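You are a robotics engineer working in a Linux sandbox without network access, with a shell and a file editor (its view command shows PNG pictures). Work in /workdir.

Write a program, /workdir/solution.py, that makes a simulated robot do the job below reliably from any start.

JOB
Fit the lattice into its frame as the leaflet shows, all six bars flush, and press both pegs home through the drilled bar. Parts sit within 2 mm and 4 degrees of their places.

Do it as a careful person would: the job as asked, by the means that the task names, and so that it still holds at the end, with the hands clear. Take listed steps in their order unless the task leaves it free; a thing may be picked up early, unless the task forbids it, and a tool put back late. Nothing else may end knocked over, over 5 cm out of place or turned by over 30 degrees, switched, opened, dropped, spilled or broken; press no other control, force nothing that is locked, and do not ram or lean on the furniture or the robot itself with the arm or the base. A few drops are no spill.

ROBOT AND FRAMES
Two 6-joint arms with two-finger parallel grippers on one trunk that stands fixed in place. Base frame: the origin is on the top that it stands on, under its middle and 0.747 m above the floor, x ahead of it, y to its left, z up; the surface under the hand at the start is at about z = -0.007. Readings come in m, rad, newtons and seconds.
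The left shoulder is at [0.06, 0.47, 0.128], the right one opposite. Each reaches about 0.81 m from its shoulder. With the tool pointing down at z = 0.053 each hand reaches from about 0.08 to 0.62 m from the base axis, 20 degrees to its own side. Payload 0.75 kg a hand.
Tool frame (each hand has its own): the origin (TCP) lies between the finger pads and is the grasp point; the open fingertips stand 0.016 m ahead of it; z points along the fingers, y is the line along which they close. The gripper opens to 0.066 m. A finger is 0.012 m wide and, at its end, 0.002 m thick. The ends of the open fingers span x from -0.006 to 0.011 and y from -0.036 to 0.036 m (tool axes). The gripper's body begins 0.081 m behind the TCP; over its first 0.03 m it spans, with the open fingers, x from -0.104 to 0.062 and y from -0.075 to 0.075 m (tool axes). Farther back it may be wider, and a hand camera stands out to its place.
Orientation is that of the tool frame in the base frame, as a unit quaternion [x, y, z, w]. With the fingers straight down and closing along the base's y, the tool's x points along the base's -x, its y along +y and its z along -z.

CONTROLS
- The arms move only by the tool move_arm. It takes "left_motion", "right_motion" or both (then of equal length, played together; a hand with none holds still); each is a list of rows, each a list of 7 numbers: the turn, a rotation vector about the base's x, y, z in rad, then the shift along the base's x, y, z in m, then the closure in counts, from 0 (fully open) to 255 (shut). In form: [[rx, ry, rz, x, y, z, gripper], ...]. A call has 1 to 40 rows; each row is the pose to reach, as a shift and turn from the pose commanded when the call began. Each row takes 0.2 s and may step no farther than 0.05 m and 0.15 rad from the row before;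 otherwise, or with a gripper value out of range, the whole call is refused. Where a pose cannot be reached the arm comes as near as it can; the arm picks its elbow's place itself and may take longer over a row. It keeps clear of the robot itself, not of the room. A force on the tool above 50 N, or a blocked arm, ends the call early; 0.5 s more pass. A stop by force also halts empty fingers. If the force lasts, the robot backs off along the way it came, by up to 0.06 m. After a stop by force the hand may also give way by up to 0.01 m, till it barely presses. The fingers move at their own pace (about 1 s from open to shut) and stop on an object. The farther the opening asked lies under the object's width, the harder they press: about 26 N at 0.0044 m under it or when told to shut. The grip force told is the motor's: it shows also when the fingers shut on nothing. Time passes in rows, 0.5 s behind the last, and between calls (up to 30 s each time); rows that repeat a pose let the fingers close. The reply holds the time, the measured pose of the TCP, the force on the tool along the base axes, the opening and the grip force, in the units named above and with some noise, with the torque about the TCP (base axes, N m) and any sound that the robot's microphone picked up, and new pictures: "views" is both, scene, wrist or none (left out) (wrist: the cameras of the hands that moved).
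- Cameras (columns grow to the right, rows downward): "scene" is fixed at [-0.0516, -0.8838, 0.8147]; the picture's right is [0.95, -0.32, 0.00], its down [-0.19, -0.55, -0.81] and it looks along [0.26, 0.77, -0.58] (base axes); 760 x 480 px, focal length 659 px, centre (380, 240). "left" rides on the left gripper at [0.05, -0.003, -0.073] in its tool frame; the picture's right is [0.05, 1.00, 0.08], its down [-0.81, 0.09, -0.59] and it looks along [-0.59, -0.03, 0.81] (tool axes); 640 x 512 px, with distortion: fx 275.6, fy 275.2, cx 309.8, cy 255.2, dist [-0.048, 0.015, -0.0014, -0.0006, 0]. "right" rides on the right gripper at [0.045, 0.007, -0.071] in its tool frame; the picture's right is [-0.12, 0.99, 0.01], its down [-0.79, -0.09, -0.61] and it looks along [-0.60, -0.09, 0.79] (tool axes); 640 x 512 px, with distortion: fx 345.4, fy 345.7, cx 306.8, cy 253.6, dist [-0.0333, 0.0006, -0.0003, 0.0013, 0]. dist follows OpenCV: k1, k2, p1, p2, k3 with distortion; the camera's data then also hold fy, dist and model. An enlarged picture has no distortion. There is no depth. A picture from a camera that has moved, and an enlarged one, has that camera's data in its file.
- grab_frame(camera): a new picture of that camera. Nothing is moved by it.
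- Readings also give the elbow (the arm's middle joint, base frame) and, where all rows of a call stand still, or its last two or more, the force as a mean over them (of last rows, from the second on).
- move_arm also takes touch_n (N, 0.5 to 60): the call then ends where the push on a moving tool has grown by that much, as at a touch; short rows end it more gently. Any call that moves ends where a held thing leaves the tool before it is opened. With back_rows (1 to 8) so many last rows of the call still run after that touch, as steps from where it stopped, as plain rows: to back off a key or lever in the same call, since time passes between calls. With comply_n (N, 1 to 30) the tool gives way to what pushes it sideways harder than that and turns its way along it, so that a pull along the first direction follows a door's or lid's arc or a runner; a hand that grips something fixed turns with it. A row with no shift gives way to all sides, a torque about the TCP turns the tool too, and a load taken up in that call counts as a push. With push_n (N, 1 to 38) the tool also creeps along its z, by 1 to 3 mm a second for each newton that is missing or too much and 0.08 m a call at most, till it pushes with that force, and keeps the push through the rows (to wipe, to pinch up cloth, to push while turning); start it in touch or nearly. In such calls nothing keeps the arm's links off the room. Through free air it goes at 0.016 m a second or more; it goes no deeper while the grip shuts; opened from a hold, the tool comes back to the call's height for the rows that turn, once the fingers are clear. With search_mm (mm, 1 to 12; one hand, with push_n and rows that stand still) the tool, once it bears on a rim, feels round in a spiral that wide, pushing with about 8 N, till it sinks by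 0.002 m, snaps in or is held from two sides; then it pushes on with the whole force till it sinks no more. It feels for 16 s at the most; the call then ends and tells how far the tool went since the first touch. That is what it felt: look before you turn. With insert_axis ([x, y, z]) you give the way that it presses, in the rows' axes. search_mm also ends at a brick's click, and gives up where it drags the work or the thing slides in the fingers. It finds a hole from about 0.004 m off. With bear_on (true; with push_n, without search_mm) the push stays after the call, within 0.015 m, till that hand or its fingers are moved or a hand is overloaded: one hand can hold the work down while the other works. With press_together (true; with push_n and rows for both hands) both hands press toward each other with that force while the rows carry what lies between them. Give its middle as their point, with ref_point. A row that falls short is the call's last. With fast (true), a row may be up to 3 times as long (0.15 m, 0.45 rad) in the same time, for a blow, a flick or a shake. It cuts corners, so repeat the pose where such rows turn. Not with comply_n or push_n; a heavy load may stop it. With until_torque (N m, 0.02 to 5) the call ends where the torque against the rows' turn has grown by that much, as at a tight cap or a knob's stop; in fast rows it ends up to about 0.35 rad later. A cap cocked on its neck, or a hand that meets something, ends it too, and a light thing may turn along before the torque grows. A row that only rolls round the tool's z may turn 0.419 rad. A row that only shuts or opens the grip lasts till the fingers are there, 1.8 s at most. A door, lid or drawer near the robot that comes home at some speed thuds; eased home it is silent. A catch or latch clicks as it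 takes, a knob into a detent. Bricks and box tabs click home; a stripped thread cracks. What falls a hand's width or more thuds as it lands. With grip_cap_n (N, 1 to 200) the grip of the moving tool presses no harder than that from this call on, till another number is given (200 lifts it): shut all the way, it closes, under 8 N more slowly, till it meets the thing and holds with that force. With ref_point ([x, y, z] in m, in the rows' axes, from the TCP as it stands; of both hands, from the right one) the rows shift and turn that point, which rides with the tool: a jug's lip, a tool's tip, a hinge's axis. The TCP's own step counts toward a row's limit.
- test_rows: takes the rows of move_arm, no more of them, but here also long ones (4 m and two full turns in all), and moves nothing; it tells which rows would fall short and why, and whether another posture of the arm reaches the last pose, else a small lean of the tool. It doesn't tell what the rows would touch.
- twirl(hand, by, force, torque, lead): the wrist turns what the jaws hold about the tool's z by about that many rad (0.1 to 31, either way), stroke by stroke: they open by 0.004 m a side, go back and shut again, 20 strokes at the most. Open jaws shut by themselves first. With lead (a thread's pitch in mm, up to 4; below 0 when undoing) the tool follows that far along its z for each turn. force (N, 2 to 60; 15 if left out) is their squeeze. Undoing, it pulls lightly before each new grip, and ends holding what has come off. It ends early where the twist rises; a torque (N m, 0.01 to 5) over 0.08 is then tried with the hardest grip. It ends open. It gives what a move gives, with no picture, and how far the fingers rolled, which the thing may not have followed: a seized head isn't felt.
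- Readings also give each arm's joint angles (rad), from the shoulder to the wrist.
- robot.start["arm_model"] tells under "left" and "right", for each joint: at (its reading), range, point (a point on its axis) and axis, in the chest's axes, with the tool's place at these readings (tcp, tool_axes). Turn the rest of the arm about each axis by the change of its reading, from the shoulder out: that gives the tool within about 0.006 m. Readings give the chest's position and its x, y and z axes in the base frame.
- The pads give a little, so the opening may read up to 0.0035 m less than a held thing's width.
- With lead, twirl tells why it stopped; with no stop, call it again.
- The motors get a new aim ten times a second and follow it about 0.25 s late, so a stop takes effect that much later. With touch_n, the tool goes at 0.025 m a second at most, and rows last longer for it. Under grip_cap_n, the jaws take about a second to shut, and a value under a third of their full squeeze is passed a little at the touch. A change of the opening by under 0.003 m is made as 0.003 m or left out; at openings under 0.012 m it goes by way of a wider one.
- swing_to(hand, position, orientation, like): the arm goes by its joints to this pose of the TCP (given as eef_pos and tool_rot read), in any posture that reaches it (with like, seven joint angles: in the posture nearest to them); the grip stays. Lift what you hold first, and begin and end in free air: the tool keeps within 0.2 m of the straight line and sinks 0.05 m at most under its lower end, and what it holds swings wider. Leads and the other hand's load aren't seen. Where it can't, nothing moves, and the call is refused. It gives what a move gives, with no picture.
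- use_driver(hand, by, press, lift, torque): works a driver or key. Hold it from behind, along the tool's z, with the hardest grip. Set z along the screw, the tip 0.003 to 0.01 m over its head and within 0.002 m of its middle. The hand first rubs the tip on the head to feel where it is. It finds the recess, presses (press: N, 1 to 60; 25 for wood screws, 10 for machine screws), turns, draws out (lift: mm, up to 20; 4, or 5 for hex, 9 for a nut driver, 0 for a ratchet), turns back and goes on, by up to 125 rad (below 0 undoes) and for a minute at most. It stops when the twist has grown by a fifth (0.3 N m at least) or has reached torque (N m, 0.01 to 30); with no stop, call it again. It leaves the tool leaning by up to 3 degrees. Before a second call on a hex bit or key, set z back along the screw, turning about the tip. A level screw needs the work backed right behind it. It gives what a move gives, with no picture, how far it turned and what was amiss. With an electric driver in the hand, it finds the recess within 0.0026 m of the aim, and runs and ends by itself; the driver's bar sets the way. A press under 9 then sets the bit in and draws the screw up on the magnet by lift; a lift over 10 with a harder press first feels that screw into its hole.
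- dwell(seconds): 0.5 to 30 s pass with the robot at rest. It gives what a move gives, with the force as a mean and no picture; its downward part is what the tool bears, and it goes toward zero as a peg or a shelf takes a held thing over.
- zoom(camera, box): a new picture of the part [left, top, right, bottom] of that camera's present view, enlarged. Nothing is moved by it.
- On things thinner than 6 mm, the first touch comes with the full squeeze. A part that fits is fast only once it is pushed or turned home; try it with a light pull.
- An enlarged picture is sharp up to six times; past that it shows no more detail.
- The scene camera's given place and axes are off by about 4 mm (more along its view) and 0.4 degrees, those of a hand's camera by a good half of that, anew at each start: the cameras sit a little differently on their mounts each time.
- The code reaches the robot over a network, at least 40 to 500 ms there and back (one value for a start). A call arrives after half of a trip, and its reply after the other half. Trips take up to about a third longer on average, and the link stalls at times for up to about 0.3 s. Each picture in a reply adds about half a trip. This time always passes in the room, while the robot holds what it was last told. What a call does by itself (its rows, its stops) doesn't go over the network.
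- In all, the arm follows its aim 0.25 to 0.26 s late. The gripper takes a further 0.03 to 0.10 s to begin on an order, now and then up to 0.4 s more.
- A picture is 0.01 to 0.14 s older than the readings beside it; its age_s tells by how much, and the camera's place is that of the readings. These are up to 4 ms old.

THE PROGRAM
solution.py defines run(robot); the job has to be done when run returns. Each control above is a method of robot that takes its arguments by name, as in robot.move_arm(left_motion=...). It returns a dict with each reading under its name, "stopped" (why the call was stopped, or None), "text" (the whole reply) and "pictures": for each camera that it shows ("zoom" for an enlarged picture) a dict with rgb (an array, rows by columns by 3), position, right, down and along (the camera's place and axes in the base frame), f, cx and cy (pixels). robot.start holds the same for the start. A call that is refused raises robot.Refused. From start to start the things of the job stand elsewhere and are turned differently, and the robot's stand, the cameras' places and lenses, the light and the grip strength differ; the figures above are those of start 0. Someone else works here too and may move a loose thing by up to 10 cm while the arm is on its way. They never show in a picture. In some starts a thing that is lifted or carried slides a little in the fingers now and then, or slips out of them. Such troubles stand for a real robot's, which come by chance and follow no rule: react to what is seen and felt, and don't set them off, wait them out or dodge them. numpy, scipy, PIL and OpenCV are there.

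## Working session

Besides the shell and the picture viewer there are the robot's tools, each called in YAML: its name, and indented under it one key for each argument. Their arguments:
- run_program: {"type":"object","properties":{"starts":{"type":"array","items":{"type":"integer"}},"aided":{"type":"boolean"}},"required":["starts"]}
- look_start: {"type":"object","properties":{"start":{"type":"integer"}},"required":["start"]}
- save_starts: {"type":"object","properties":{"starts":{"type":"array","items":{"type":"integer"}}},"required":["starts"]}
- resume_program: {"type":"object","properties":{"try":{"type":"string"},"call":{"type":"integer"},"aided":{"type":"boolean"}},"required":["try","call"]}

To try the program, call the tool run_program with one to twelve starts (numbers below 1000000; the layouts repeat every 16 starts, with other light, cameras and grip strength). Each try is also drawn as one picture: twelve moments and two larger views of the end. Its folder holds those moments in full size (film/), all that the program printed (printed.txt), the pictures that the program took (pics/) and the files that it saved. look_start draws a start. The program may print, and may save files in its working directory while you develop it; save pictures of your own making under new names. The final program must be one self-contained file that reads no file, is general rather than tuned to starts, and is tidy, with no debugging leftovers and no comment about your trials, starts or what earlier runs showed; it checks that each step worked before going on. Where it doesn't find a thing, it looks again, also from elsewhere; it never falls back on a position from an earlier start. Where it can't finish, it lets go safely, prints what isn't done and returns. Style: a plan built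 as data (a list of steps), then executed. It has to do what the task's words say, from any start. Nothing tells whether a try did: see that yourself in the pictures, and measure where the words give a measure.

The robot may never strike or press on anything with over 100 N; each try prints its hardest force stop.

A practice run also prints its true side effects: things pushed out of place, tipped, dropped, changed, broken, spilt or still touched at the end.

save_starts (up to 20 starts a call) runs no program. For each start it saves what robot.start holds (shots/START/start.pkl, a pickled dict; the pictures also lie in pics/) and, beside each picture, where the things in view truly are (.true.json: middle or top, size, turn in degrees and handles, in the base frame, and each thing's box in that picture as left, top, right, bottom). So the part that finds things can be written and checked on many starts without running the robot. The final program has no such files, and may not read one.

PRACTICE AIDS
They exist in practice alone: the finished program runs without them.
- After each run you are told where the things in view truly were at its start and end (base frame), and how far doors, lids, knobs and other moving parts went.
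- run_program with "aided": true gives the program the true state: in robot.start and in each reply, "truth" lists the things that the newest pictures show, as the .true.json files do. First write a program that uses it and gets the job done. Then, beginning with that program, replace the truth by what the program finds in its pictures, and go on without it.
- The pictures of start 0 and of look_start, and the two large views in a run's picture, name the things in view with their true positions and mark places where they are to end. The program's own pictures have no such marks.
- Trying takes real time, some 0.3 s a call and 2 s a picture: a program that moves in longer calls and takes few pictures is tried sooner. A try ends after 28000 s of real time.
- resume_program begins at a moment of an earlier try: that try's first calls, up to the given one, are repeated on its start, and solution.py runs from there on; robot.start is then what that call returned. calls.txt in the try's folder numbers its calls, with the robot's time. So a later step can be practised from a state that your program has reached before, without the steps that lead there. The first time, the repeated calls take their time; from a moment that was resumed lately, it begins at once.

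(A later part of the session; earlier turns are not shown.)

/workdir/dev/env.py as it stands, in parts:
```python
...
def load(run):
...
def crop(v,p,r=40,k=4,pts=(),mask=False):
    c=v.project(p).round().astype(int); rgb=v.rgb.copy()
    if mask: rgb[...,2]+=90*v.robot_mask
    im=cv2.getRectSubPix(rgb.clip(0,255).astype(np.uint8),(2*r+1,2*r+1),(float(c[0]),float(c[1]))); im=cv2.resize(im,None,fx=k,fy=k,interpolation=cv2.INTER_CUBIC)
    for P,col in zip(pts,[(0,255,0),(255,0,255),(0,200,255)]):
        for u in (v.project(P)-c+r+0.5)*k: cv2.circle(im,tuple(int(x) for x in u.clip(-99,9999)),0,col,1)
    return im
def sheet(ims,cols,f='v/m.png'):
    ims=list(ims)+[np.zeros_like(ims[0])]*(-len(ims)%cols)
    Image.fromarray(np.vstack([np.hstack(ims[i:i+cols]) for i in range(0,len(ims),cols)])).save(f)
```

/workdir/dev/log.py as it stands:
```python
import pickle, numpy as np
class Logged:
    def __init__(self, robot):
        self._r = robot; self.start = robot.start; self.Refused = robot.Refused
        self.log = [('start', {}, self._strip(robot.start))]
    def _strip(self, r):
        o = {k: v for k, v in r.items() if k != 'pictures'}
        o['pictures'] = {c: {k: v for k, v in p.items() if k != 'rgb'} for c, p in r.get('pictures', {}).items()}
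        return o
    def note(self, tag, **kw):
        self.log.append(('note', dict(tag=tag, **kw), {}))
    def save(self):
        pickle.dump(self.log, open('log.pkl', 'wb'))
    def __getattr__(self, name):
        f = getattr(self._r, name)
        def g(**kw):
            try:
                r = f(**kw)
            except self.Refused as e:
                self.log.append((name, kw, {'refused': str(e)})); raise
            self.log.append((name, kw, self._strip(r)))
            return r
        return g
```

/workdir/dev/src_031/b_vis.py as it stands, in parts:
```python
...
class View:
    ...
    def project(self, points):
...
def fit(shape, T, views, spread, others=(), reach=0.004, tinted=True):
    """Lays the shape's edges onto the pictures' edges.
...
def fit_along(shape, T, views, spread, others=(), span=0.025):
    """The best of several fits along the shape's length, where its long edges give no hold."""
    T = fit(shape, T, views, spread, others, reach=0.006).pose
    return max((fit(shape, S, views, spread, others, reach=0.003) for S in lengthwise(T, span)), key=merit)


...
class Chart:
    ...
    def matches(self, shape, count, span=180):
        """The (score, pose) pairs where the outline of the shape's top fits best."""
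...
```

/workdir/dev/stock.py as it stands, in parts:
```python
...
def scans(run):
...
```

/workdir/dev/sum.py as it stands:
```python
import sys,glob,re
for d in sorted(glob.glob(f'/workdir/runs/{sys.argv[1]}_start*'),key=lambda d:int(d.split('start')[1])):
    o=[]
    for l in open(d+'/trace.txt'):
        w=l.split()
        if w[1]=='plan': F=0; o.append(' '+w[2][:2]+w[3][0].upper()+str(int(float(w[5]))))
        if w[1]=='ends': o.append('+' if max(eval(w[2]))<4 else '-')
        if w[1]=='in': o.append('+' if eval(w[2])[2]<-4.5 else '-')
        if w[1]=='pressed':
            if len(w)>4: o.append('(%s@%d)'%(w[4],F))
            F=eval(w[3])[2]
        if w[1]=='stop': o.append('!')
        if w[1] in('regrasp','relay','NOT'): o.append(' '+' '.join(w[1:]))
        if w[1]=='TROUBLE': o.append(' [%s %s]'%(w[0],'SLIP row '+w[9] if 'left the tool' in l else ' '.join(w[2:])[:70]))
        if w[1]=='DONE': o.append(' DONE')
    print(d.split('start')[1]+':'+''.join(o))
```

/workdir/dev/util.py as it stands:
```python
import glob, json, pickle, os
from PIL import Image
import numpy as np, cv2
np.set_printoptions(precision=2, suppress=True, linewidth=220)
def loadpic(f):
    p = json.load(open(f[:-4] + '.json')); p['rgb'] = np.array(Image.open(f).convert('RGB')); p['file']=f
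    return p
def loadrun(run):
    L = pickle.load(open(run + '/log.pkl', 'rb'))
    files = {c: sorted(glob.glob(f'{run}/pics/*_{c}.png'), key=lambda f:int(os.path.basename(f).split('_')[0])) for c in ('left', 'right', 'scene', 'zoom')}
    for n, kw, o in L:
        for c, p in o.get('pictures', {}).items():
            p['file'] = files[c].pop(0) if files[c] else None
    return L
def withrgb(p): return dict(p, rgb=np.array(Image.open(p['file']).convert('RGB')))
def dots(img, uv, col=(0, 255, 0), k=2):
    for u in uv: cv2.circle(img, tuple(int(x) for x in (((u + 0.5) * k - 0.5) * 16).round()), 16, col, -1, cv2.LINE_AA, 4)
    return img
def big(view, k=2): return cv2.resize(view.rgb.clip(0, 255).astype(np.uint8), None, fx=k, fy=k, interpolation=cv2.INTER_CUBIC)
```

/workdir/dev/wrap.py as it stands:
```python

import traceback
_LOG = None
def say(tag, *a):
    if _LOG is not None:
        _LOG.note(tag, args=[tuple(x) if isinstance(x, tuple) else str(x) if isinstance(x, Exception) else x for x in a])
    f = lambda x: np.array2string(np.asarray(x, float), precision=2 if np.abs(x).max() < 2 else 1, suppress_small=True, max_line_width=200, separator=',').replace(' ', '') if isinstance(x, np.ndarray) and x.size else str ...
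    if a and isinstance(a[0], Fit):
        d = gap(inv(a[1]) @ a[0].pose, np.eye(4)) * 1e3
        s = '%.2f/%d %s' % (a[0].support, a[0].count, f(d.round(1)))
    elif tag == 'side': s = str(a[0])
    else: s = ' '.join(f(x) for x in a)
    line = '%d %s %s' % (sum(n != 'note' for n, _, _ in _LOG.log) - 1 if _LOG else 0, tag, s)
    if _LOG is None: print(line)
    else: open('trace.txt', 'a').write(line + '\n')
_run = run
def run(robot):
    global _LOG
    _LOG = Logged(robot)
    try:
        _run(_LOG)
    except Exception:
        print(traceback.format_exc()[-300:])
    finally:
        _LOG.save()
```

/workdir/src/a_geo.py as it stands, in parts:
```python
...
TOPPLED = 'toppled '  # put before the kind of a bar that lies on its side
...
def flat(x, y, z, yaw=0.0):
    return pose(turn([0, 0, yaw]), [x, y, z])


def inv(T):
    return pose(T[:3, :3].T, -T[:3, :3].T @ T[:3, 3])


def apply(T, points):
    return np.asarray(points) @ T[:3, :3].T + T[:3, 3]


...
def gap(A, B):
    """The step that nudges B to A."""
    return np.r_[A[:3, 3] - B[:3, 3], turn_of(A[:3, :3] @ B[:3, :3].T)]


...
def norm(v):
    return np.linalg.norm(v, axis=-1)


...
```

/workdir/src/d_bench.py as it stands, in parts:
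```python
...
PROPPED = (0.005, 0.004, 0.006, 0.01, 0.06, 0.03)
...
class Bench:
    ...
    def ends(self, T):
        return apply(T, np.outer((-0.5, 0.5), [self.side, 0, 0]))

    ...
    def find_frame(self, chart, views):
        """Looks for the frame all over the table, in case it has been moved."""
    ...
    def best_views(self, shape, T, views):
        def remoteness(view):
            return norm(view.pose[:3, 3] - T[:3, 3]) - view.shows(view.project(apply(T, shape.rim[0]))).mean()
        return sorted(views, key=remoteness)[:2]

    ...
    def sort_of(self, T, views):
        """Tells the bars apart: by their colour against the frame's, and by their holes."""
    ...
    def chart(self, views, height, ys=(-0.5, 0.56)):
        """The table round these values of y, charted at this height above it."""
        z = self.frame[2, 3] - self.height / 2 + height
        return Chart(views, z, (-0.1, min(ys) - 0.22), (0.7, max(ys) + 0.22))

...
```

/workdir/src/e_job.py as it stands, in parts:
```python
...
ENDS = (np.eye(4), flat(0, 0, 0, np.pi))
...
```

run_program:
  starts: [0,2,3,5,6,8,10,11,12,13,14,15]
  aided: true

```text
start 0: the program ran to its end; ended at 711 s after 257 calls; force stops 0; side effects: none; picture: runs/033_start0/film.png
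truly, at the start (base frame, m): lattice frame middle [0.301, 0.055, 0.004], turned -91.0 degrees; pale lattice bar middle [0.205, 0.239, 0.004], turned 23.0 degrees; pale lattice bar middle [0.256, -0.146, 0.004], turned 175.0 degrees; pale lattice bar middle [0.269, -0.096, 0.004], turned -1.0 degrees; brown lattice bar middle [0.307, 0.315, 0.004], turned 4.0 degrees; drilled lattice bar middle [0.189, -0.224, 0.004], turned 2.0 degrees; brown lattice bar middle [0.282, 0.52, 0.004], turned -24.0 degrees; dark peg middle [0.195, 0.376, 0.018], turned 122.0 degrees; dark peg middle [0.232, 0.367, 0.018], turned -95.0 degrees; peg block middle [0.213, 0.372, 0.002], turned -14.0 degrees; lattice leaflet middle [0.542, 0.03, 0.124], turned -87.0 degrees; brass spacer middle [0.317, -0.294, 0.005], turned -135.0 degrees; brass spacer middle [0.195, -0.323, 0.005], turned -114.0 degrees; red wedge middle [0.283, 0.737, 0.022], turned -111.0 degrees
truly, at the end (base frame, m): lattice frame middle [0.309, 0.055, 0.004], turned -92.0 degrees; pale lattice bar middle [0.31, 0.107, 0.004], turned -2.0 degrees; pale lattice bar middle [0.307, 0.003, 0.004], turned 178.0 degrees; pale lattice bar middle [0.309, 0.055, 0.004], turned -2.0 degrees; brown lattice bar middle [0.257, 0.057, 0.004], turned -92.0 degrees; drilled lattice bar middle [0.309, 0.055, 0.004], turned 88.0 degrees; brown lattice bar middle [0.361, 0.053, 0.004], turned -92.0 degrees; dark peg middle [0.312, 0.16, 0.011], turned 111.0 degrees; dark peg middle [0.305, -0.049, 0.011], turned -135.0 degrees; peg block middle [0.213, 0.374, 0.002], turned -16.0 degrees; brass spacer middle [0.195, -0.323, 0.005], turned -114.0 degrees; brass spacer middle [0.317, -0.294, 0.005], turned -135.0 degrees; guide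 bar middle [0.412, -0.486, 0.0], turned -104.0 degrees; short rail blank middle [0.186, -0.601, 0.003], turned -124.0 degrees; drill jig leaflet middle [0.575, -0.534, 0.124], turned -90.0 degrees; red wedge middle [0.283, 0.737, 0.022], turned -111.0 degrees
Trying to fit the second pale bar: the pale bar is not where it was
Trying to fit the first brown bar: TEST DROP brown 12/34
All steps are done.

start 2: the program ran to its end; ended at 496 s after 154 calls; force stops 0; side effects: none; picture: runs/033_start2/film.png
truly, at the start (base frame, m): lattice frame middle [0.251, 0.013, 0.008], turned -72.0 degrees; pale lattice bar middle [0.22, 0.18, 0.008], turned 18.0 degrees; pale lattice bar middle [0.412, -0.248, 0.008], turned -175.0 degrees; pale lattice bar middle [0.31, -0.179, 0.008], turned 9.0 degrees; brown lattice bar middle [0.203, 0.233, 0.008], turned 22.0 degrees; drilled lattice bar middle [0.301, -0.131, 0.008], turned 14.0 degrees; brown lattice bar middle [0.065, 0.272, 0.008], turned -176.0 degrees; dark peg middle [0.206, 0.359, 0.024], turned -152.0 degrees; dark peg middle [0.246, 0.363, 0.024], turned -109.0 degrees; lattice leaflet middle [0.552, 0.051, 0.136], turned -77.0 degrees; peg block middle [0.226, 0.361, 0.006], turned 6.0 degrees; brass spacer middle [0.297, -0.304, 0.007], turned -90.0 degrees; red wedge middle [0.116, 0.617, 0.023], turned -73.0 degrees; brass spacer middle [0.389, -0.32, 0.007], turned -124.0 degrees
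truly, at the end (base frame, m): lattice frame middle [0.249, 0.015, 0.008], turned -72.0 degrees; pale lattice bar middle [0.232, 0.067, 0.008], turned 18.0 degrees; pale lattice bar middle [0.266, -0.038, 0.008], turned -162.0 degrees; pale lattice bar middle [0.249, 0.015, 0.008], turned 18.0 degrees; brown lattice bar middle [0.198, 0.002, 0.024], turned -72.0 degrees; drilled lattice bar middle [0.301, -0.131, 0.008], turned 14.0 degrees; brown lattice bar middle [0.301, 0.031, 0.008], turned 108.0 degrees; peg block middle [0.226, 0.361, 0.006], turned 6.0 degrees; brass spacer middle [0.297, -0.304, 0.007], turned -90.0 degrees; short rail blank middle [0.263, -0.595, 0.008], turned -95.0 degrees; brass spacer middle [0.389, -0.32, 0.007], turned -124.0 degrees; red wedge middle [0.116, 0.617, 0.023], turned -73.0 degrees; guide bar middle [0.476, -0.517, 0.004], turned -78.0 degrees; drill jig leaflet middle [0.677, -0.487, 0.136], turned -76.0 degrees; bush block middle [0.455, -0.774, 0.006], turned 14.0 degrees
Trying to fit the second brown bar: TEST DROP brown 46/47
Trying to fit the second brown bar: no loose brown bar is seen
Trying to fit the second brown bar: no loose brown bar is seen
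Trying to fit the second brown bar: no loose brown bar is seen
Trying to fit the second brown bar: no loose brown bar is seen
Not done: fit the second brown bar; fit the drilled bar; set the first peg; press the first peg home; set the second peg; press the second peg home; check that all bars are flush

start 3: the program ran to its end; ended at 658 s after 236 calls; force stops 0; side effects: none; picture: runs/033_start3/film.png
truly, at the start (base frame, m): lattice frame middle [0.317, -0.006, 0.007], turned -77.0 degrees; pale lattice bar middle [0.28, -0.187, 0.007], turned -166.0 degrees; pale lattice bar middle [0.418, -0.249, 0.007], turned 13.0 degrees; pale lattice bar middle [0.298, 0.222, 0.007], turned -164.0 degrees; brown lattice bar middle [0.291, 0.157, 0.007], turned -162.0 degrees; drilled lattice bar middle [0.154, 0.241, 0.007], turned -174.0 degrees; brown lattice bar middle [0.46, -0.197, 0.007], turned 10.0 degrees; dark peg middle [0.298, 0.322, 0.023], turned 45.0 degrees; dark peg middle [0.337, 0.338, 0.023], turned 135.0 degrees; brass spacer middle [0.379, -0.327, 0.006], turned -83.0 degrees; brass spacer middle [0.445, -0.322, 0.006], turned -108.0 degrees; peg block middle [0.317, 0.33, 0.005], turned 22.0 degrees; lattice leaflet middle [0.585, 0.108, 0.133], turned -79.0 degrees
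truly, at the end (base frame, m): lattice frame middle [0.314, -0.003, 0.007], turned -77.0 degrees; pale lattice bar middle [0.314, -0.003, 0.007], turned -167.0 degrees; pale lattice bar middle [0.327, -0.059, 0.007], turned 13.0 degrees; pale lattice bar middle [0.301, 0.052, 0.007], turned -167.0 degrees; brown lattice bar middle [0.37, 0.009, 0.007], turned 103.0 degrees; drilled lattice bar middle [0.314, -0.003, 0.007], turned 103.0 degrees; brown lattice bar middle [0.259, -0.016, 0.007], turned 103.0 degrees; dark peg middle [0.34, -0.115, 0.015], turned -17.0 degrees; dark peg middle [0.288, 0.109, 0.015], turned 106.0 degrees; peg block middle [0.316, 0.33, 0.005], turned 22.0 degrees; brass spacer middle [0.379, -0.327, 0.006], turned -83.0 degrees; short rail blank middle [0.283, -0.619, 0.007], turned -88.0 degrees; red wedge middle [0.219, 0.654, 0.022], turned -87.0 degrees; brass spacer middle [0.445, -0.322, 0.006], turned -108.0 degrees; dowel block middle [0.017, 0.62, 0.006], turned 8.0 degrees; guide bar middle [0.582, -0.586, 0.003], turned -73.0 degrees
Trying to fit the second pale bar: TEST DROP pale 9/19
Trying to fit the drilled bar: the drilled bar is not where it was
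All steps are done.

start 5: the program ran to its end; ended at 759 s after 255 calls; force stops 0; side effects: none; picture: runs/033_start5/film.png
truly, at the start (base frame, m): lattice frame middle [0.325, -0.03, 0.009], turned -16.0 degrees; pale lattice bar middle [0.319, -0.359, 0.009], turned 177.0 degrees; pale lattice bar middle [0.33, 0.357, 0.009], turned -164.0 degrees; pale lattice bar middle [0.331, 0.179, 0.009], turned -6.0 degrees; brown lattice bar middle [0.338, -0.237, 0.009], turned -13.0 degrees; drilled lattice bar middle [0.273, -0.286, 0.009], turned 1.0 degrees; brown lattice bar middle [0.359, 0.137, 0.009], turned -5.0 degrees; dark peg middle [0.277, 0.271, 0.025], turned 60.0 degrees; dark peg middle [0.316, 0.277, 0.025], turned -94.0 degrees; peg block middle [0.297, 0.274, 0.008], turned 10.0 degrees; lattice leaflet middle [0.607, -0.022, 0.121], turned -97.0 degrees
truly, at the end (base frame, m): lattice frame middle [0.323, -0.03, 0.009], turned -16.0 degrees; pale lattice bar middle [0.375, -0.045, 0.009], turned -106.0 degrees; pale lattice bar middle [0.271, -0.016, 0.009], turned 74.0 degrees; pale lattice bar middle [0.323, -0.03, 0.009], turned -106.0 degrees; brown lattice bar middle [0.338, 0.022, 0.009], turned -16.0 degrees; drilled lattice bar middle [0.323, -0.03, 0.009], turned -16.0 degrees; brown lattice bar middle [0.309, -0.082, 0.009], turned -16.0 degrees; dark peg middle [0.218, -0.001, 0.016], turned 30.0 degrees; brass spacer middle [0.194, -0.404, 0.008], turned -113.0 degrees; brass spacer middle [0.36, -0.438, 0.008], turned -51.0 degrees; red wedge middle [0.289, 0.597, 0.027], turned -76.0 degrees; peg block middle [0.296, 0.275, 0.008], turned 9.0 degrees; dowel block middle [0.161, 0.625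, 0.008], turned 21.0 degrees; short rail blank middle [0.172, -0.65, 0.009], turned -93.0 degrees; guide bar middle [0.376, -0.667, 0.006], turned -96.0 degrees; drill jig leaflet middle [0.554, -0.681, 0.121], turned -95.0 degrees
Trying to fit the first brown bar: TEST DROP brown 6/12
Trying to fit the second brown bar: no loose brown bar is seen
Trying to fit the second brown bar: no loose brown bar is seen
Trying to fit the second brown bar: no loose brown bar is seen
All steps are done.

start 6: the program ran to its end; ended at 763 s after 243 calls; force stops 0; side effects: none; picture: runs/033_start6/film.png
truly, at the start (base frame, m): lattice frame middle [0.234, 0.168, 0.003], turned -176.0 degrees; pale lattice bar middle [0.319, 0.313, 0.003], turned 4.0 degrees; pale lattice bar middle [0.257, 0.59, 0.003], turned 20.0 degrees; pale lattice bar middle [0.277, -0.05, 0.003], turned 176.0 degrees; brown lattice bar middle [0.321, -0.124, 0.003], turned 8.0 degrees; drilled lattice bar middle [0.287, -0.183, 0.003], turned -180.0 degrees; brown lattice bar middle [0.349, 0.379, 0.003], turned 4.0 degrees; dark peg middle [0.298, 0.467, 0.018], turned 22.0 degrees; dark peg middle [0.335, 0.47, 0.018], turned 69.0 degrees; guide bar middle [0.48, -0.445, 0.001], turned -88.0 degrees; short rail blank middle [0.264, -0.393, 0.003], turned -90.0 degrees; bush block middle [0.408, -0.663, 0.003], turned 7.0 degrees; brass spacer middle [0.345, -0.267, 0.004], turned -131.0 degrees; drill jig leaflet middle [0.659, -0.402, 0.128], turned -82.0 degrees; brass spacer middle [0.41, -0.245, 0.004], turned -46.0 degrees; peg block middle [0.317, 0.469, 0.002], turned 4.0 degrees
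truly, at the end (base frame, m): lattice frame middle [0.239, 0.162, 0.003], turned -177.0 degrees; pale lattice bar middle [0.239, 0.162, 0.003], turned -87.0 degrees; pale lattice bar middle [0.289, 0.164, 0.003], turned -87.0 degrees; pale lattice bar middle [0.189, 0.159, 0.003], turned 93.0 degrees; brown lattice bar middle [0.241, 0.111, 0.003], turned 3.0 degrees; drilled lattice bar middle [0.239, 0.162, 0.003], turned -177.0 degrees; brown lattice bar middle [0.236, 0.212, 0.003], turned 3.0 degrees; short rail blank middle [0.264, -0.393, 0.003], turned -90.0 degrees; peg block middle [0.316, 0.468, 0.002], turned 5.0 degrees; brass spacer middle [0.345, -0.267, 0.004], turned -131.0 degrees; guide bar middle [0.48, -0.445, 0.001], turned -88.0 degrees; brass spacer middle [0.41, -0.245, 0.004], turned -46.0 degrees; bush block middle [0.408, -0.663, 0.003], turned 7.0 degrees; red wedge middle [0.18, 0.744, 0.018], turned -75.0 degrees; drill jig leaflet middle [0.659, -0.402, 0.128], turned -82.0 degrees
Trying to fit the second pale bar: the pale bar is not where it was
Trying to fit the second brown bar: TEST DROP brown 20/26
All steps are done.

start 8: the program ran to its end; ended at 633 s after 212 calls; force stops 0; side effects: none; picture: runs/033_start8/film.png
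truly, at the start (base frame, m): lattice frame middle [0.299, -0.107, 0.009], turned -107.0 degrees; pale lattice bar middle [0.331, 0.063, 0.009], turned -3.0 degrees; pale lattice bar middle [0.255, 0.251, 0.009], turned 149.0 degrees; pale lattice bar middle [0.354, -0.444, 0.009], turned 163.0 degrees; brown lattice bar middle [0.302, -0.303, 0.009], turned 167.0 degrees; drilled lattice bar middle [0.407, 0.112, 0.009], turned 175.0 degrees; brown lattice bar middle [0.249, -0.333, 0.009], turned -9.0 degrees; lattice leaflet middle [0.584, -0.208, 0.128], turned -97.0 degrees; peg block middle [0.474, 0.223, 0.008], turned -12.0 degrees; brass spacer middle [0.277, -0.512, 0.009], turned -142.0 degrees; brass spacer middle [0.223, -0.5, 0.009], turned -84.0 degrees
truly, at the end (base frame, m): lattice frame middle [0.296, -0.104, 0.009], turned -107.0 degrees; pale lattice bar middle [0.296, -0.104, 0.009], turned -17.0 degrees; pale lattice bar middle [0.312, -0.051, 0.009], turned 163.0 degrees; pale lattice bar middle [0.28, -0.156, 0.009], turned 163.0 degrees; brown lattice bar middle [0.243, -0.088, 0.009], turned -107.0 degrees; drilled lattice bar middle [0.296, -0.103, 0.009], turned 73.0 degrees; brown lattice bar middle [0.349, -0.12, 0.009], turned 73.0 degrees; dark peg middle [0.327, 0.004, 0.017], turned 60.0 degrees; dark peg middle [0.263, -0.21, 0.017], turned 92.0 degrees; brass spacer middle [0.277, -0.512, 0.009], turned -142.0 degrees; red wedge middle [0.309, 0.532, 0.026], turned -43.0 degrees; brass spacer middle [0.223, -0.5, 0.009], turned -84.0 degrees; dowel block middle [0.258, 0.6, 0.008], turned 16.0 degrees; short rail blank middle [0.155, -0.643, 0.009], turned -108.0 degrees; guide bar middle [0.364, -0.725, 0.006], turned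 -89.0 degrees; peg block middle [0.474, 0.223, 0.008], turned -12.0 degrees
Trying to fit the drilled bar: TEST DROP drilled 13/51
All steps are done.

start 10: the program ran to its end; ended at 455 s after 119 calls; force stops 0; side effects: none; picture: runs/033_start10/film.png
truly, at the start (base frame, m): lattice frame middle [0.318, -0.022, 0.007], turned -82.0 degrees; pale lattice bar middle [0.372, 0.428, 0.007], turned 171.0 degrees; pale lattice bar middle [0.36, 0.265, 0.007], turned -170.0 degrees; pale lattice bar middle [0.321, -0.312, 0.007], turned -178.0 degrees; brown lattice bar middle [0.372, 0.197, 0.007], turned 28.0 degrees; drilled lattice bar middle [0.385, -0.202, 0.007], turned 171.0 degrees; brown lattice bar middle [0.294, -0.26, 0.007], turned 3.0 degrees; dark peg middle [0.4, 0.327, 0.024], turned 161.0 degrees; dark peg middle [0.443, 0.328, 0.024], turned 141.0 degrees; lattice leaflet middle [0.616, 0.002, 0.121], turned -87.0 degrees; peg block middle [0.422, 0.327, 0.006], turned 1.0 degrees; brass spacer middle [0.372, -0.367, 0.006], turned -94.0 degrees; brass spacer middle [0.437, -0.367, 0.006], turned -76.0 degrees
truly, at the end (base frame, m): lattice frame middle [0.321, -0.022, 0.007], turned -83.0 degrees; pale lattice bar middle [0.313, 0.036, 0.007], turned -173.0 degrees; pale lattice bar middle [0.32, -0.022, 0.007], turned -173.0 degrees; pale lattice bar middle [0.321, -0.173, 0.007], turned -178.0 degrees; brown lattice bar middle [0.372, 0.197, 0.007], turned 28.0 degrees; drilled lattice bar middle [0.384, -0.206, 0.007], turned 175.0 degrees; brown lattice bar middle [0.294, -0.26, 0.007], turned 3.0 degrees; dark peg middle [0.4, 0.327, 0.024], turned 161.0 degrees; dark peg middle [0.443,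 0.328, 0.024], turned 141.0 degrees; short rail blank middle [0.233, -0.561, 0.007], turned -95.0 degrees; brass spacer middle [0.372, -0.367, 0.006], turned -94.0 degrees; red wedge middle [0.232, 0.625, 0.024], turned -140.0 degrees; peg block middle [0.422, 0.327, 0.006], turned 1.0 degrees; brass spacer middle [0.437, -0.367, 0.006], turned -76.0 degrees; dowel block middle [0.116, 0.628, 0.006], turned 13.0 degrees; guide bar middle [0.491, -0.562, 0.003], turned -74.0 degrees
Trying to fit the third pale bar: TEST DROP pale 16/24
Trying to fit the third pale bar: no loose pale bar is seen
Trying to fit the third pale bar: no loose pale bar is seen
Trying to fit the third pale bar: no loose pale bar is seen
Trying to fit the third pale bar: no loose pale bar is seen
Not done: fit the third pale bar; fit the first brown bar; fit the second brown bar; fit the drilled bar; set the first peg; press the first peg home; set the second peg; press the second peg home; check that all bars are flush

start 11: the program ran to its end; ended at 599 s after 223 calls; force stops 0; side effects: none; picture: runs/033_start11/film.png
truly, at the start (base frame, m): lattice frame middle [0.255, 0.029, 0.007], turned -74.0 degrees; pale lattice bar middle [0.26, 0.197, 0.007], turned 13.0 degrees; pale lattice bar middle [0.388, -0.239, 0.007], turned -177.0 degrees; pale lattice bar middle [0.278, -0.211, 0.007], turned -172.0 degrees; brown lattice bar middle [0.205, -0.149, 0.007], turned 12.0 degrees; drilled lattice bar middle [0.194, 0.253, 0.007], turned -169.0 degrees; brown lattice bar middle [0.288, 0.35, 0.007], turned -163.0 degrees; lattice leaflet middle [0.558, 0.076, 0.135], turned -85.0 degrees; brass spacer middle [0.403, -0.292, 0.006], turned -114.0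 degrees; peg block middle [0.093, 0.304, 0.005], turned -13.0 degrees
truly, at the end (base frame, m): lattice frame middle [0.25, 0.032, 0.007], turned -74.0 degrees; pale lattice bar middle [0.235, 0.085, 0.007], turned 16.0 degrees; pale lattice bar middle [0.266, -0.021, 0.007], turned -164.0 degrees; pale lattice bar middle [0.251, 0.032, 0.007], turned -164.0 degrees; brown lattice bar middle [0.197, 0.016, 0.007], turned 106.0 degrees; drilled lattice bar middle [0.25, 0.032, 0.007], turned 106.0 degrees; brown lattice bar middle [0.304, 0.047, 0.007], turned 106.0 degrees; dark peg middle [0.219, 0.139, 0.014], turned -170.0 degrees; short rail blank middle [0.25, -0.514, 0.007], turned -67.0 degrees; brass spacer middle [0.237, -0.354, 0.006], turned -29.0 degrees; brass spacer middle [0.403, -0.292, 0.006], turned -114.0 degrees; peg block middle [0.091, 0.304, 0.005], turned -14.0 degrees; guide bar middle [0.483, -0.508, 0.003], turned -97.0 degrees; red wedge middle [0.175, 0.705, 0.022], turned -29.0 degrees; drill jig leaflet middle [0.644, -0.513, 0.135], turned -82.0 degrees; bush block middle [0.396, -0.777, 0.006], turned 8.0 degrees
Trying to fit the first pale bar: TEST DROP pale 8/12
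All steps are done.

start 12: the program ran to its end; ended at 616 s after 229 calls; force stops 0; side effects: none; picture: runs/033_start12/film.png
truly, at the start (base frame, m): lattice frame middle [0.251, 0.0, 0.004], turned 93.0 degrees; pale lattice bar middle [0.507, -0.277, 0.004], turned -164.0 degrees; pale lattice bar middle [0.33, -0.194, 0.004], turned 7.0 degrees; pale lattice bar middle [0.177, 0.267, 0.004], turned 7.0 degrees; brown lattice bar middle [0.278, 0.153, 0.004], turned 178.0 degrees; drilled lattice bar middle [0.261, 0.228, 0.004], turned -164.0 degrees; brown lattice bar middle [0.354, -0.235, 0.004], turned 13.0 degrees; dark peg middle [0.235, 0.354, 0.019], turned -133.0 degrees; dark peg middle [0.273, 0.341, 0.019], turned 44.0 degrees; lattice leaflet middle [0.559, 0.052, 0.135], turned -81.0 degrees; peg block middle [0.254, 0.348, 0.002], turned -19.0 degrees; brass spacer middle [0.388, -0.416, 0.003], turned -89.0 degrees
truly, at the end (base frame, m): lattice frame middle [0.254, 0.0, 0.004], turned 94.0 degrees; pale lattice bar middle [0.258, -0.054, 0.004], turned -176.0 degrees; pale lattice bar middle [0.254, 0.0, 0.004], turned 4.0 degrees; pale lattice bar middle [0.25, 0.055, 0.004], turned 4.0 degrees; brown lattice bar middle [0.309, 0.004, 0.004], turned 94.0 degrees; drilled lattice bar middle [0.254, 0.001, 0.004], turned 94.0 degrees; brown lattice bar middle [0.199, -0.003, 0.004], turned 94.0 degrees; dark peg middle [0.261, -0.11, 0.011], turned -176.0 degrees; dark peg middle [0.246, 0.112, 0.011], turned 13.0 degrees; brass spacer middle [0.295, -0.45, 0.003], turned -79.0 degrees; peg block middle [0.252, 0.347, 0.002], turned -18.0 degrees; brass spacer middle [0.388, -0.416, 0.003], turned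 -89.0 degrees; red wedge middle [0.216, 0.634, 0.021], turned -54.0 degrees; short rail blank middle [0.285, -0.64, 0.004], turned -85.0 degrees; guide bar middle [0.492, -0.573, -0.001], turned -74.0 degrees; dowel block middle [0.031, 0.63, 0.003], turned 12.0 degrees
Trying to fit the third pale bar: the pale bar is not where it was
Trying to fit the second brown bar: TEST DROP brown 36/41
All steps are done.

start 13: the program ran to its end; ended at 653 s after 232 calls; force stops 0; side effects: none; picture: runs/033_start13/film.png
truly, at the start (base frame, m): lattice frame middle [0.344, -0.08, 0.003], turned -98.0 degrees; pale lattice bar middle [0.353, 0.131, 0.003], turned 178.0 degrees; pale lattice bar middle [0.378, -0.255, 0.003], turned 178.0 degrees; pale lattice bar middle [0.372, 0.167, 0.003], turned -2.0 degrees; brown lattice bar middle [0.342, 0.079, 0.003], turned -5.0 degrees; drilled lattice bar middle [0.28, -0.391, 0.003], turned 167.0 degrees; brown lattice bar middle [0.227, -0.31, 0.003], turned 3.0 degrees; dark peg middle [0.302, 0.256, 0.018], turned 55.0 degrees; dark peg middle [0.336, 0.233, 0.018], turned 121.0 degrees; peg block middle [0.319, 0.245, 0.001], turned -33.0 degrees; lattice leaflet middle [0.633, -0.138, 0.132], turned -96.0 degrees; brass spacer middle [0.279, -0.438, 0.002], turned -56.0 degrees; brass spacer middle [0.363, -0.459, 0.002], turned -145.0 degrees
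truly, at the end (base frame, m): lattice frame middle [0.342, -0.079, 0.003], turned -98.0 degrees; pale lattice bar middle [0.342, -0.079, 0.003], turned 172.0 degrees; pale lattice bar middle [0.335, -0.133, 0.003], turned 172.0 degrees; pale lattice bar middle [0.349, -0.025, 0.003], turned -8.0 degrees; brown lattice bar middle [0.288, -0.072, 0.003], turned -98.0 degrees; drilled lattice bar middle [0.342, -0.079, 0.003], turned -97.0 degrees; brown lattice bar middle [0.396, -0.086, 0.003], turned 82.0 degrees; dark peg middle [0.356, 0.031, 0.01], turned 47.0 degrees; dark peg middle [0.327, -0.188, 0.01], turned 50.0 degrees; brass spacer middle [0.279, -0.438, 0.002], turned -56.0 degrees; trial dowel middle [0.302, 0.541, 0.019], turned -107.0 degrees; trial dowel middle [0.267, 0.551, 0.019], turned -107.0 degrees; brass spacer middle [0.363, -0.459, 0.002], turned -145.0 degrees; trial dowel middle [0.232, 0.562, 0.019], turned -107.0 degrees; trial dowel middle [0.312, 0.576, 0.019], turned -107.0 degrees; trial dowel middle [0.277, 0.586, 0.019], turned -107.0 degrees
Trying to fit the first brown bar: TEST DROP brown 20/46
Trying to fit the second brown bar: the brown bar is not where it was
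All steps are done.

start 14: the program ran to its end; ended at 595 s after 212 calls; force stops 0; side effects: none; picture: runs/033_start14/film.png
truly, at the start (base frame, m): lattice frame middle [0.205, 0.001, 0.007], turned 6.0 degrees; pale lattice bar middle [0.309, 0.179, 0.007], turned 1.0 degrees; pale lattice bar middle [0.328, 0.239, 0.007], turned 11.0 degrees; pale lattice bar middle [0.291, -0.293, 0.007], turned -162.0 degrees; brown lattice bar middle [0.282, 0.305, 0.007], turned 12.0 degrees; drilled lattice bar middle [0.341, -0.153, 0.007], turned 7.0 degrees; brown lattice bar middle [0.204, -0.218, 0.007], turned 14.0 degrees; dark peg middle [0.268, 0.381, 0.023], turned 40.0 degrees; dark peg middle [0.31, 0.378, 0.023], turned 102.0 degrees; guide bar middle [0.49, -0.556, 0.002], turned -95.0 degrees; brass spacer middle [0.336, -0.345, 0.007], turned -74.0 degrees; short rail blank middle [0.293, -0.585, 0.006], turned -90.0 degrees; brass spacer middle [0.274, -0.348, 0.007], turned -93.0 degrees; drill jig leaflet middle [0.648, -0.542, 0.127], turned -84.0 degrees; peg block middle [0.289, 0.38, 0.005], turned -4.0 degrees; bush block middle [0.388, -0.793, 0.006], turned 6.0 degrees
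truly, at the end (base frame, m): lattice frame middle [0.206, 0.002, 0.007], turned 6.0 degrees; pale lattice bar middle [0.206, 0.002, 0.007], turned -84.0 degrees; pale lattice bar middle [0.262, 0.008, 0.007], turned -84.0 degrees; pale lattice bar middle [0.15, -0.003, 0.007], turned -84.0 degrees; brown lattice bar middle [0.201, 0.059, 0.007], turned 6.0 degrees; drilled lattice bar middle [0.206, 0.002, 0.007], turned 6.0 degrees; brown lattice bar middle [0.211, -0.054, 0.007], turned 6.0 degrees; dark peg middle [0.319, 0.014, 0.015], turned 42.0 degrees; dark peg middle [0.092, -0.009, 0.015], turned -12.0 degrees; peg block middle [0.287, 0.381, 0.005], turned -7.0 degrees; brass spacer middle [0.274, -0.348, 0.007], turned -93.0 degrees; brass spacer middle [0.336, -0.345, 0.007], turned -74.0 degrees; short rail blank middle [0.293, -0.585, 0.006], turned -90.0 degrees; guide bar middle [0.49, -0.556, 0.002], turned -95.0 degrees; drill jig leaflet middle [0.648, -0.542, 0.127], turned -84.0 degrees; bush block middle [0.388, -0.793, 0.006], turned 6.0 degrees
Trying to fit the first brown bar: TEST DROP brown 18/23
All steps are done.

start 15: the program ran to its end; ended at 959 s after 336 calls; force stops 1, the hardest at 54 N; side effects: none; picture: runs/033_start15/film.png
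truly, at the start (base frame, m): lattice frame middle [0.221, 0.021, 0.003], turned 95.0 degrees; pale lattice bar middle [0.275, 0.185, 0.003], turned 1.0 degrees; pale lattice bar middle [0.229, 0.23, 0.003], turned 11.0 degrees; pale lattice bar middle [0.435, 0.408, 0.003], turned 171.0 degrees; brown lattice bar middle [0.337, -0.298, 0.003], turned -6.0 degrees; drilled lattice bar middle [0.311, -0.151, 0.003], turned 172.0 degrees; brown lattice bar middle [0.303, -0.23, 0.003], turned 9.0 degrees; dark peg middle [0.352, 0.307, 0.02], turned -40.0 degrees; dark peg middle [0.384, 0.334, 0.02], turned 57.0 degrees; peg block middle [0.368, 0.321, 0.002], turned 40.0 degrees; lattice leaflet middle [0.557, 0.042, 0.117], turned -85.0 degrees; brass spacer middle [0.304, -0.373, 0.004], turned -48.0 degrees; brass spacer middle [0.251, -0.39, 0.004], turned -113.0 degrees
truly, at the end (base frame, m): lattice frame middle [0.222, 0.018, 0.003], turned 95.0 degrees; pale lattice bar middle [0.222, 0.018, 0.003], turned 5.0 degrees; pale lattice bar middle [0.217, 0.074, 0.003], turned 5.0 degrees; pale lattice bar middle [0.226, -0.039, 0.003], turned 5.0 degrees; brown lattice bar middle [0.165, 0.013, 0.003], turned 95.0 degrees; drilled lattice bar middle [0.222, 0.018, 0.003], turned -85.0 degrees; brown lattice bar middle [0.278, 0.022, 0.003], turned 95.0 degrees; dark peg middle [0.231, -0.096, 0.011], turned -117.0 degrees; dark peg middle [0.212, 0.132, 0.011], turned 61.0 degrees; brass spacer middle [0.251, -0.39, 0.004], turned -113.0 degrees; brass spacer middle [0.304, -0.373, 0.004], turned -48.0 degrees; peg block middle [0.367, 0.321, 0.002], turned 40.0 degrees; red wedge middle [0.209, 0.682, 0.021], turned -131.0 degrees; guide bar middle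 [0.451, -0.574, 0.0], turned -88.0 degrees; trial dowel middle [0.029, 0.668, 0.02], turned -63.0 degrees; drill jig leaflet middle [0.607, -0.546, 0.117], turned -85.0 degrees
Trying to fit the first pale bar: TEST DROP pale 29/30
Trying to fit the first pale bar: the left arm stopped: stopped in row 39 (left hand): the force on the tool passed its limit at 54 N (the readings are from after the stop); the commanded pose is now the measured one
Trying to fit the first pale bar: the toppled pale bar is not where it was
Trying to fit the first pale bar: the hand has no proper grip on the pale bar
Trying to fit the second pale bar: the toppled pale bar is not where it was
All steps are done.
```

```bash
cd /workdir; cat dev/stock.out; python3 dev/sum.py 033 | cut -c1-330; cat > dev/t25.py <<'E'
from env import *
ims=[]
for s in sys.argv[2:]:
    run=f'runs/{sys.argv[1]}_start{s}'; job,V=load(run)
    k=0
    for n,kw,o in job.log[1:]:
        k+=n!='note'
        if n=='note' and kw['tag']=='TROUBLE' and 'TEST' in kw['args'][0]: k0=k
    n,kw,o=[x for x in job.log if x[0]!='note'][k0]; p=np.array(o[('left' if 'left_motion' in kw else 'right')+'_eef_pos'])*[1,1,0.2]
    W=[v for v in V if v.call>k0][:10]
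    v=min(W,key=lambda v:norm(v.project(p)-[320,170]))
    ims.append(crop(v,p,160,1.25))
sheet(ims,4)
E
python3 dev/t25.py 033 2 5 10 15; grep -v -E "candidate|holes" runs/033_start15/trace.txt | sed -n 4,22p | cut -c1-130;  grep -E "candidate pale|candidate toppled pale" runs/033_start10/trace.txt | tail -n +4| cut -c1-130; grep -E "^1[0-9][0-9] candidate (toppled )?brown" runs/033_start2/trace.txt | head -8
```

```text
105 of 107
028_start35 20 7s MISS [('brown', [0.46, -0.197, 0.007], 0, [('brown', 1.24)])] FALSE [('brown', [0.471, -0.202, -0.003])]
029_start40 211 38s MISS [('pale', [0.303, -0.096, 0.009], 0, [('pale', 1.24)]), ('pale', [0.322, -0.043, 0.009], 0, [('pale', 1.19)]), ('pale', [0.285, -0.148, 0.009], 0, [('pale', 1.27)]), ('brown', [0.251, -0.077, 0.009], 0, [('brown', 1.2)])] FALSE []
0: paL0+ paR16 [41 the pale bar is not where it was] paR16+ paR0-+ [100 TEST DROP brown 12/34] toL16+ brL0+ drR8+ peL18+ prR0(True@0) peL10+ prL0(True@0) DONE
2: paL0+ paR0+ paR0+ brL0+ [98 TEST DROP brown 46/47] [113 no loose brown bar is seen] [126 no loose brown bar is seen] [139 no loose brown bar is seen] [152 no loose brown bar is seen] NOT
3: paL0+ [45 TEST DROP pale 9/19] paR0-+ paR0+ brL8+ brR0+ drL0 [132 the drilled bar is not where it was] drL0+ peL33+ prR0(True@0) peL10+ prL0(True@0) DONE
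5: paL0+ paL8+ paR0+ [78 TEST DROP brown 6/12] brR8+ [109 no loose brown bar is seen] [122 no loose brown bar is seen] [135 no loose brown bar is seen] brL23+ drR0+ peL33- prR16(True@0) peL10+ prL0(True@0) DONE
6: paL0+ paL0 [39 the pale bar is not where it was] paL0+ paL8+ brL0+ [113 TEST DROP brown 20/26] brL0+ relay inf 1.0 drL8+ peL18+ prL0(True@0) peL18+ prL0(True@0) DONE
8: paL16+ paL30+ paR0+ brR0+ brR0+ [116 TEST DROP drilled 13/51] toL16+ peL40+ prR0(True@0) peL10+ prL0(True@0) DONE
10: paL0+ paL8+ [62 TEST DROP pale 16/24] [78 no loose pale bar is seen] [91 no loose pale bar is seen] [104 no loose pale bar is seen] [117 no loose pale bar is seen] NOT
11: [29 TEST DROP pale 8/12] paL0+ paR0+ paR0+ brL0+ brR0+ drL0+ peL18+ prR0(True@0) peL10+ prL0(True@0) DONE
12: paL0+ paR0+ paR0 [56 the pale bar is not where it was] paR8+ brL0+ [118 TEST DROP brown 36/41] brL0+ drL0+ peL26+ prR0(True@0) peL10+ prL0(True@0) DONE
13: paL8+ paL30+ paR0+ [81 TEST DROP brown 20/46] toL16+ brR0 [124 the brown bar is not where it was] brR0+ drR0+ peL40+ prR0(True@0) peL10+ prL0(True@0) DONE
14: paL0+ paL0+ paR0+ [79 TEST DROP brown 18/23] brL0+ brR0+ drR0+ peL10+ prL0(True@0) peL26+ prL0(True@0) DONE
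15: [29 TEST DROP pale 29/30] paL0 [57 the left arm stopped: stopped in row 39 (left hand): the force on the ] toL16 [84 the toppled pale bar is not where it was] paL0- regrasp- regrasp [133 the hand has no proper grip on the pale bar] toL16+ toR16 [176 the toppled pale bar is not where it was] paL0+ paL0+ brR0+ brR0+ drR0+ peL1
20 refound 0.89/1105 [0.2,-0.,-0.8,0.5,-1.3,0.2]
22 bar 1.00/237 [0.6,-0.7,-0.8,-0.2,0.6,0.2]
23 bar 1.00/196 [-0.6,0.2,0.9,1.1,1.2,0.2]
23 shifted -0.09
25 grasp [0.2,-0.6,-0.6,0.7,-2.5,1.2]
29 TROUBLE TEST DROP pale 29/30
44 refound 0.87/1123 [-0.8,0.2,0.1,1.8,-0.2,2.8]
44 plan pale left 0.23 0.0 [11.2,4.9]
46 bar 0.98/235 [0.8,-0.5,0.5,0.5,0.,0.9]
47 bar 1.00/201 [-0.4,0.4,0.8,0.9,2.9,-0.1]
47 shifted -0.1
49 grasp [-0.7,0.,0.1,0.7,-4.4,1.7]
52 held 0.91/170 [0.3,-0.3,0.2,-0.,-0.6,-2.4]
52 frame 0.95/236 [0.5,-0.4,0.9,-0.,1.3,-1.2]
54 over 1 [-0.86,-1.63] [0.6,-1.1,1.5,-0.8,-9.2,-2.9]
55 over 1 [-1.56,-1.81] [0.5,-1.6,0.9,-0.6,-9.2,-0.8]
56 over 1 [-0.02,-0.13] [0.4,-0.1,0.4,7.2,-6.7,-1.2]
57 TROUBLE the left arm stopped: stopped in row 39 (left hand): the force on the tool passed its limit at 54 N (the readings are f
81 refound 0.85/1100 [0.,0.1,-0.6,1.4,-2.3,0.1]
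78 candidate pale 0.88 [0.31,-0.18,0.01] 0.04 [3.4,3.2]
117 candidate pale 0.95 [0.38,-0.21,0.] -0.08 [-1.74,-1.06]
117 candidate pale 0.9 [0.3,-0.17,0.] 0.04 [-4.3,-4.5]
113 candidate brown 1.28 [0.3,-0.13,0.01] 0.24 [-1.47,-1.44]
113 candidate brown 1.01 [0.44,-0.54,0.01] -1.32 [4.4,4.8]
113 candidate brown 1.0 [0.45,-0.47,0.] -1.36 [-5.4,-5.3]
113 candidate brown 0.99 [0.26,-0.61,0.01] 1.48 [5.1,5.2]
113 candidate brown 0.99 [0.47,-0.47,0.01] -1.36 [-1.32,-1.21]
113 candidate brown 0.94 [0.35,0.06,0.03] -1.25 [43.2,6.8]
113 candidate brown 0.91 [0.35,0.05,0.02] -1.25 [-0.2,21.5]
113 candidate brown 1.01 [0.44,-0.54,0.01] -1.32 [4.4,4.8]
```

View /workdir/v/m.png

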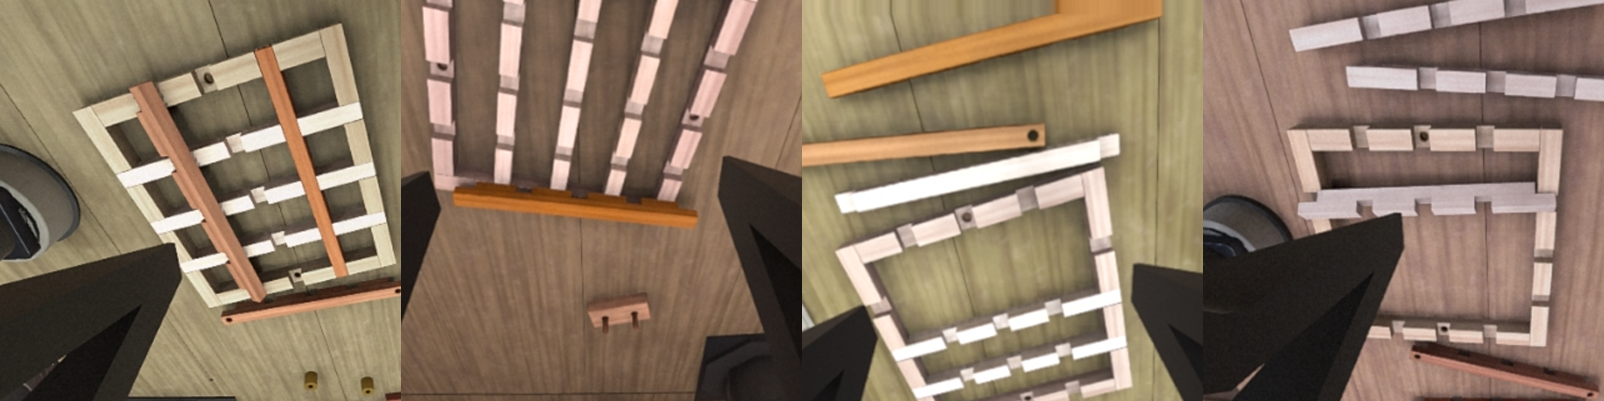

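```bash
cd /workdir && cat > dev/t27.py <<'E'
from stock import *
def one(a):
    run,ks=a; out=[]
    for k,b,W,loose in scans(run):
        if k not in ks: continue
        env.say=lambda *a:None
        b.find_frame(b.chart(W,b.height),W)
        for kind,x in loose:
            if x['centre'][2]-b.frame[2,3]<0.006 and x['tilt']<45: continue
            state=TOPPLED*(x['tilt']>45); sh=b.shapes[state+kind]
            T=flat(*x['centre'],np.radians(x['yaw'])); pair=b.best_views(sh,T,W)
            f=max((fit_along(sh,T@e,pair,PROPPED) for e in ENDS),key=merit)
            singles=[round(float(fit(sh,f.pose,[v],PROPPED).support),2) for v in pair]
            m=[(lift,i,round(float(s),2),round(norm(gap(S,T)[:2])*1e3)) for lift in (0,.5,1) for i,(s,S) in enumerate(b.chart(W,2*sh.half[2]+lift*b.height,b.kit_ys).matches(sh,60,360 if state else 180)) if (np.abs(apply(inv(T),b.ends(S))[:,1])<0.016).all() and norm(gap(S,T)[:2])<.15]
            out.append((run[5:],k,kind,x['centre'],x['tilt'],round(float(f.support),2),singles,(gap(f.pose,T)[:3]*1e3).round().tolist(),b.sort_of(f.pose,W),m))
    return out
for r in sum(Pool(2).map(one,[('runs/033_start2',(113,126,139)),('runs/033_start5',range(90,150)),('runs/033_start15',(44,))],1),[]): print(*r)
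E
python3 dev/t27.py; grep -E "^44 cand.*pale" runs/033_start15/trace.txt;  grep -E "^(9.|12.|13.) cand.*brown" runs/033_start5/trace.txt | grep -v -e '-0.[2-7].*\] .* \['
```

```text
033_start2 113 brown [0.198, 0.002, 0.024] 58 0.58 [0.54, 0.63] [-1.0, 4.0, -1.0] brown [(0, 0, 0.47, 16), (0, 12, 0.24, 133), (0.5, 0, 0.57, 7), (0.5, 9, 0.29, 129), (1, 0, 0.54, 6), (1, 5, 0.28, 127)]
033_start2 126 brown [0.198, 0.002, 0.024] 58 0.53 [0.49, 0.65] [-4.0, 4.0, 3.0] brown [(0, 1, 0.45, 14), (0, 33, 0.19, 133), (0.5, 0, 0.6, 6), (0.5, 16, 0.25, 132), (1, 0, 0.58, 4), (1, 10, 0.24, 133), (1, 14, 0.22, 116)]
033_start2 139 brown [0.198, 0.002, 0.024] 58 0.49 [0.48, 0.6] [-3.0, 3.0, -0.0] brown [(0, 1, 0.46, 17), (0, 26, 0.22, 135), (0.5, 0, 0.58, 6), (0.5, 10, 0.28, 132), (1, 0, 0.58, 4), (1, 5, 0.27, 130)]
033_start5 93 brown [0.33, 0.071, 0.032] 0 0.64 [0.71, 0.54] [1.0, -1.0, -3.0] brown [(0, 7, 0.45, 7), (0, 38, 0.25, 115), (0, 47, 0.24, 121), (0.5, 2, 0.58, 3), (0.5, 16, 0.3, 122), (0.5, 30, 0.26, 142), (0.5, 38, 0.24, 139), (1, 0, 0.71, 2), (1, 11, 0.35, 118), (1, 12, 0.35, 120)]
033_start5 122 brown [0.329, 0.073, 0.032] 0 0.7 [0.77, 0.52] [1.0, 0.0, -1.0] brown [(0, 9, 0.41, 8), (0, 56, 0.22, 119), (0.5, 1, 0.58, 2), (0.5, 13, 0.31, 117), (0.5, 27, 0.26, 121), (0.5, 37, 0.23, 141), (1, 0, 0.69, 2), (1, 4, 0.36, 117), (1, 19, 0.29, 129)]
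033_start5 135 brown [0.329, 0.073, 0.032] 0 0.66 [0.74, 0.57] [1.0, -0.0, -1.0] brown [(0, 8, 0.44, 15), (0, 31, 0.26, 108), (0.5, 1, 0.59, 5), (0.5, 11, 0.33, 114), (0.5, 31, 0.25, 136), (1, 0, 0.7, 2), (1, 5, 0.37, 117), (1, 11, 0.33, 119)]
033_start5 148 brown [0.329, 0.073, 0.032] 0 0.79 [0.72, 0.61] [1.0, -1.0, -3.0] brown [(0, 5, 0.46, 8), (0, 36, 0.25, 118), (0, 40, 0.25, 122), (0.5, 1, 0.59, 4), (0.5, 14, 0.31, 116), (0.5, 17, 0.3, 127), (1, 0, 0.72, 2), (1, 9, 0.35, 117), (1, 13, 0.33, 124)]
033_start15 44 pale [0.214, 0.079, 0.017] 47 0.58 [0.55, 0.61] [-0.0, 4.0, -1.0] pale [(0, 5, 0.34, 8), (0.5, 0, 0.52, 2), (1, 0, 0.46, 3)]
44 candidate pale 1.26 [0.27,0.18,0.] 0.03 [1.08,0.63]
44 candidate pale 1.21 [0.23,0.23,0.] 0.2 [0.65,0.4]
93 candidate brown 0.98 [0.33,0.07,0.03] -0.2 [21.5,20.7]
93 candidate brown 0.91 [0.33,0.07,0.03] -0.2 [21.7,20.6]
122 candidate brown 1.04 [0.33,0.07,0.03] -0.2 [25.4,22.2]
122 candidate brown 0.99 [0.33,0.07,0.03] -0.2 [25.4,22.2]
135 candidate brown 1.03 [0.33,0.07,0.03] -0.18 [20.4,31.7]
135 candidate brown 0.95 [0.33,0.07,0.03] -0.2 [23.4,21.5]
```

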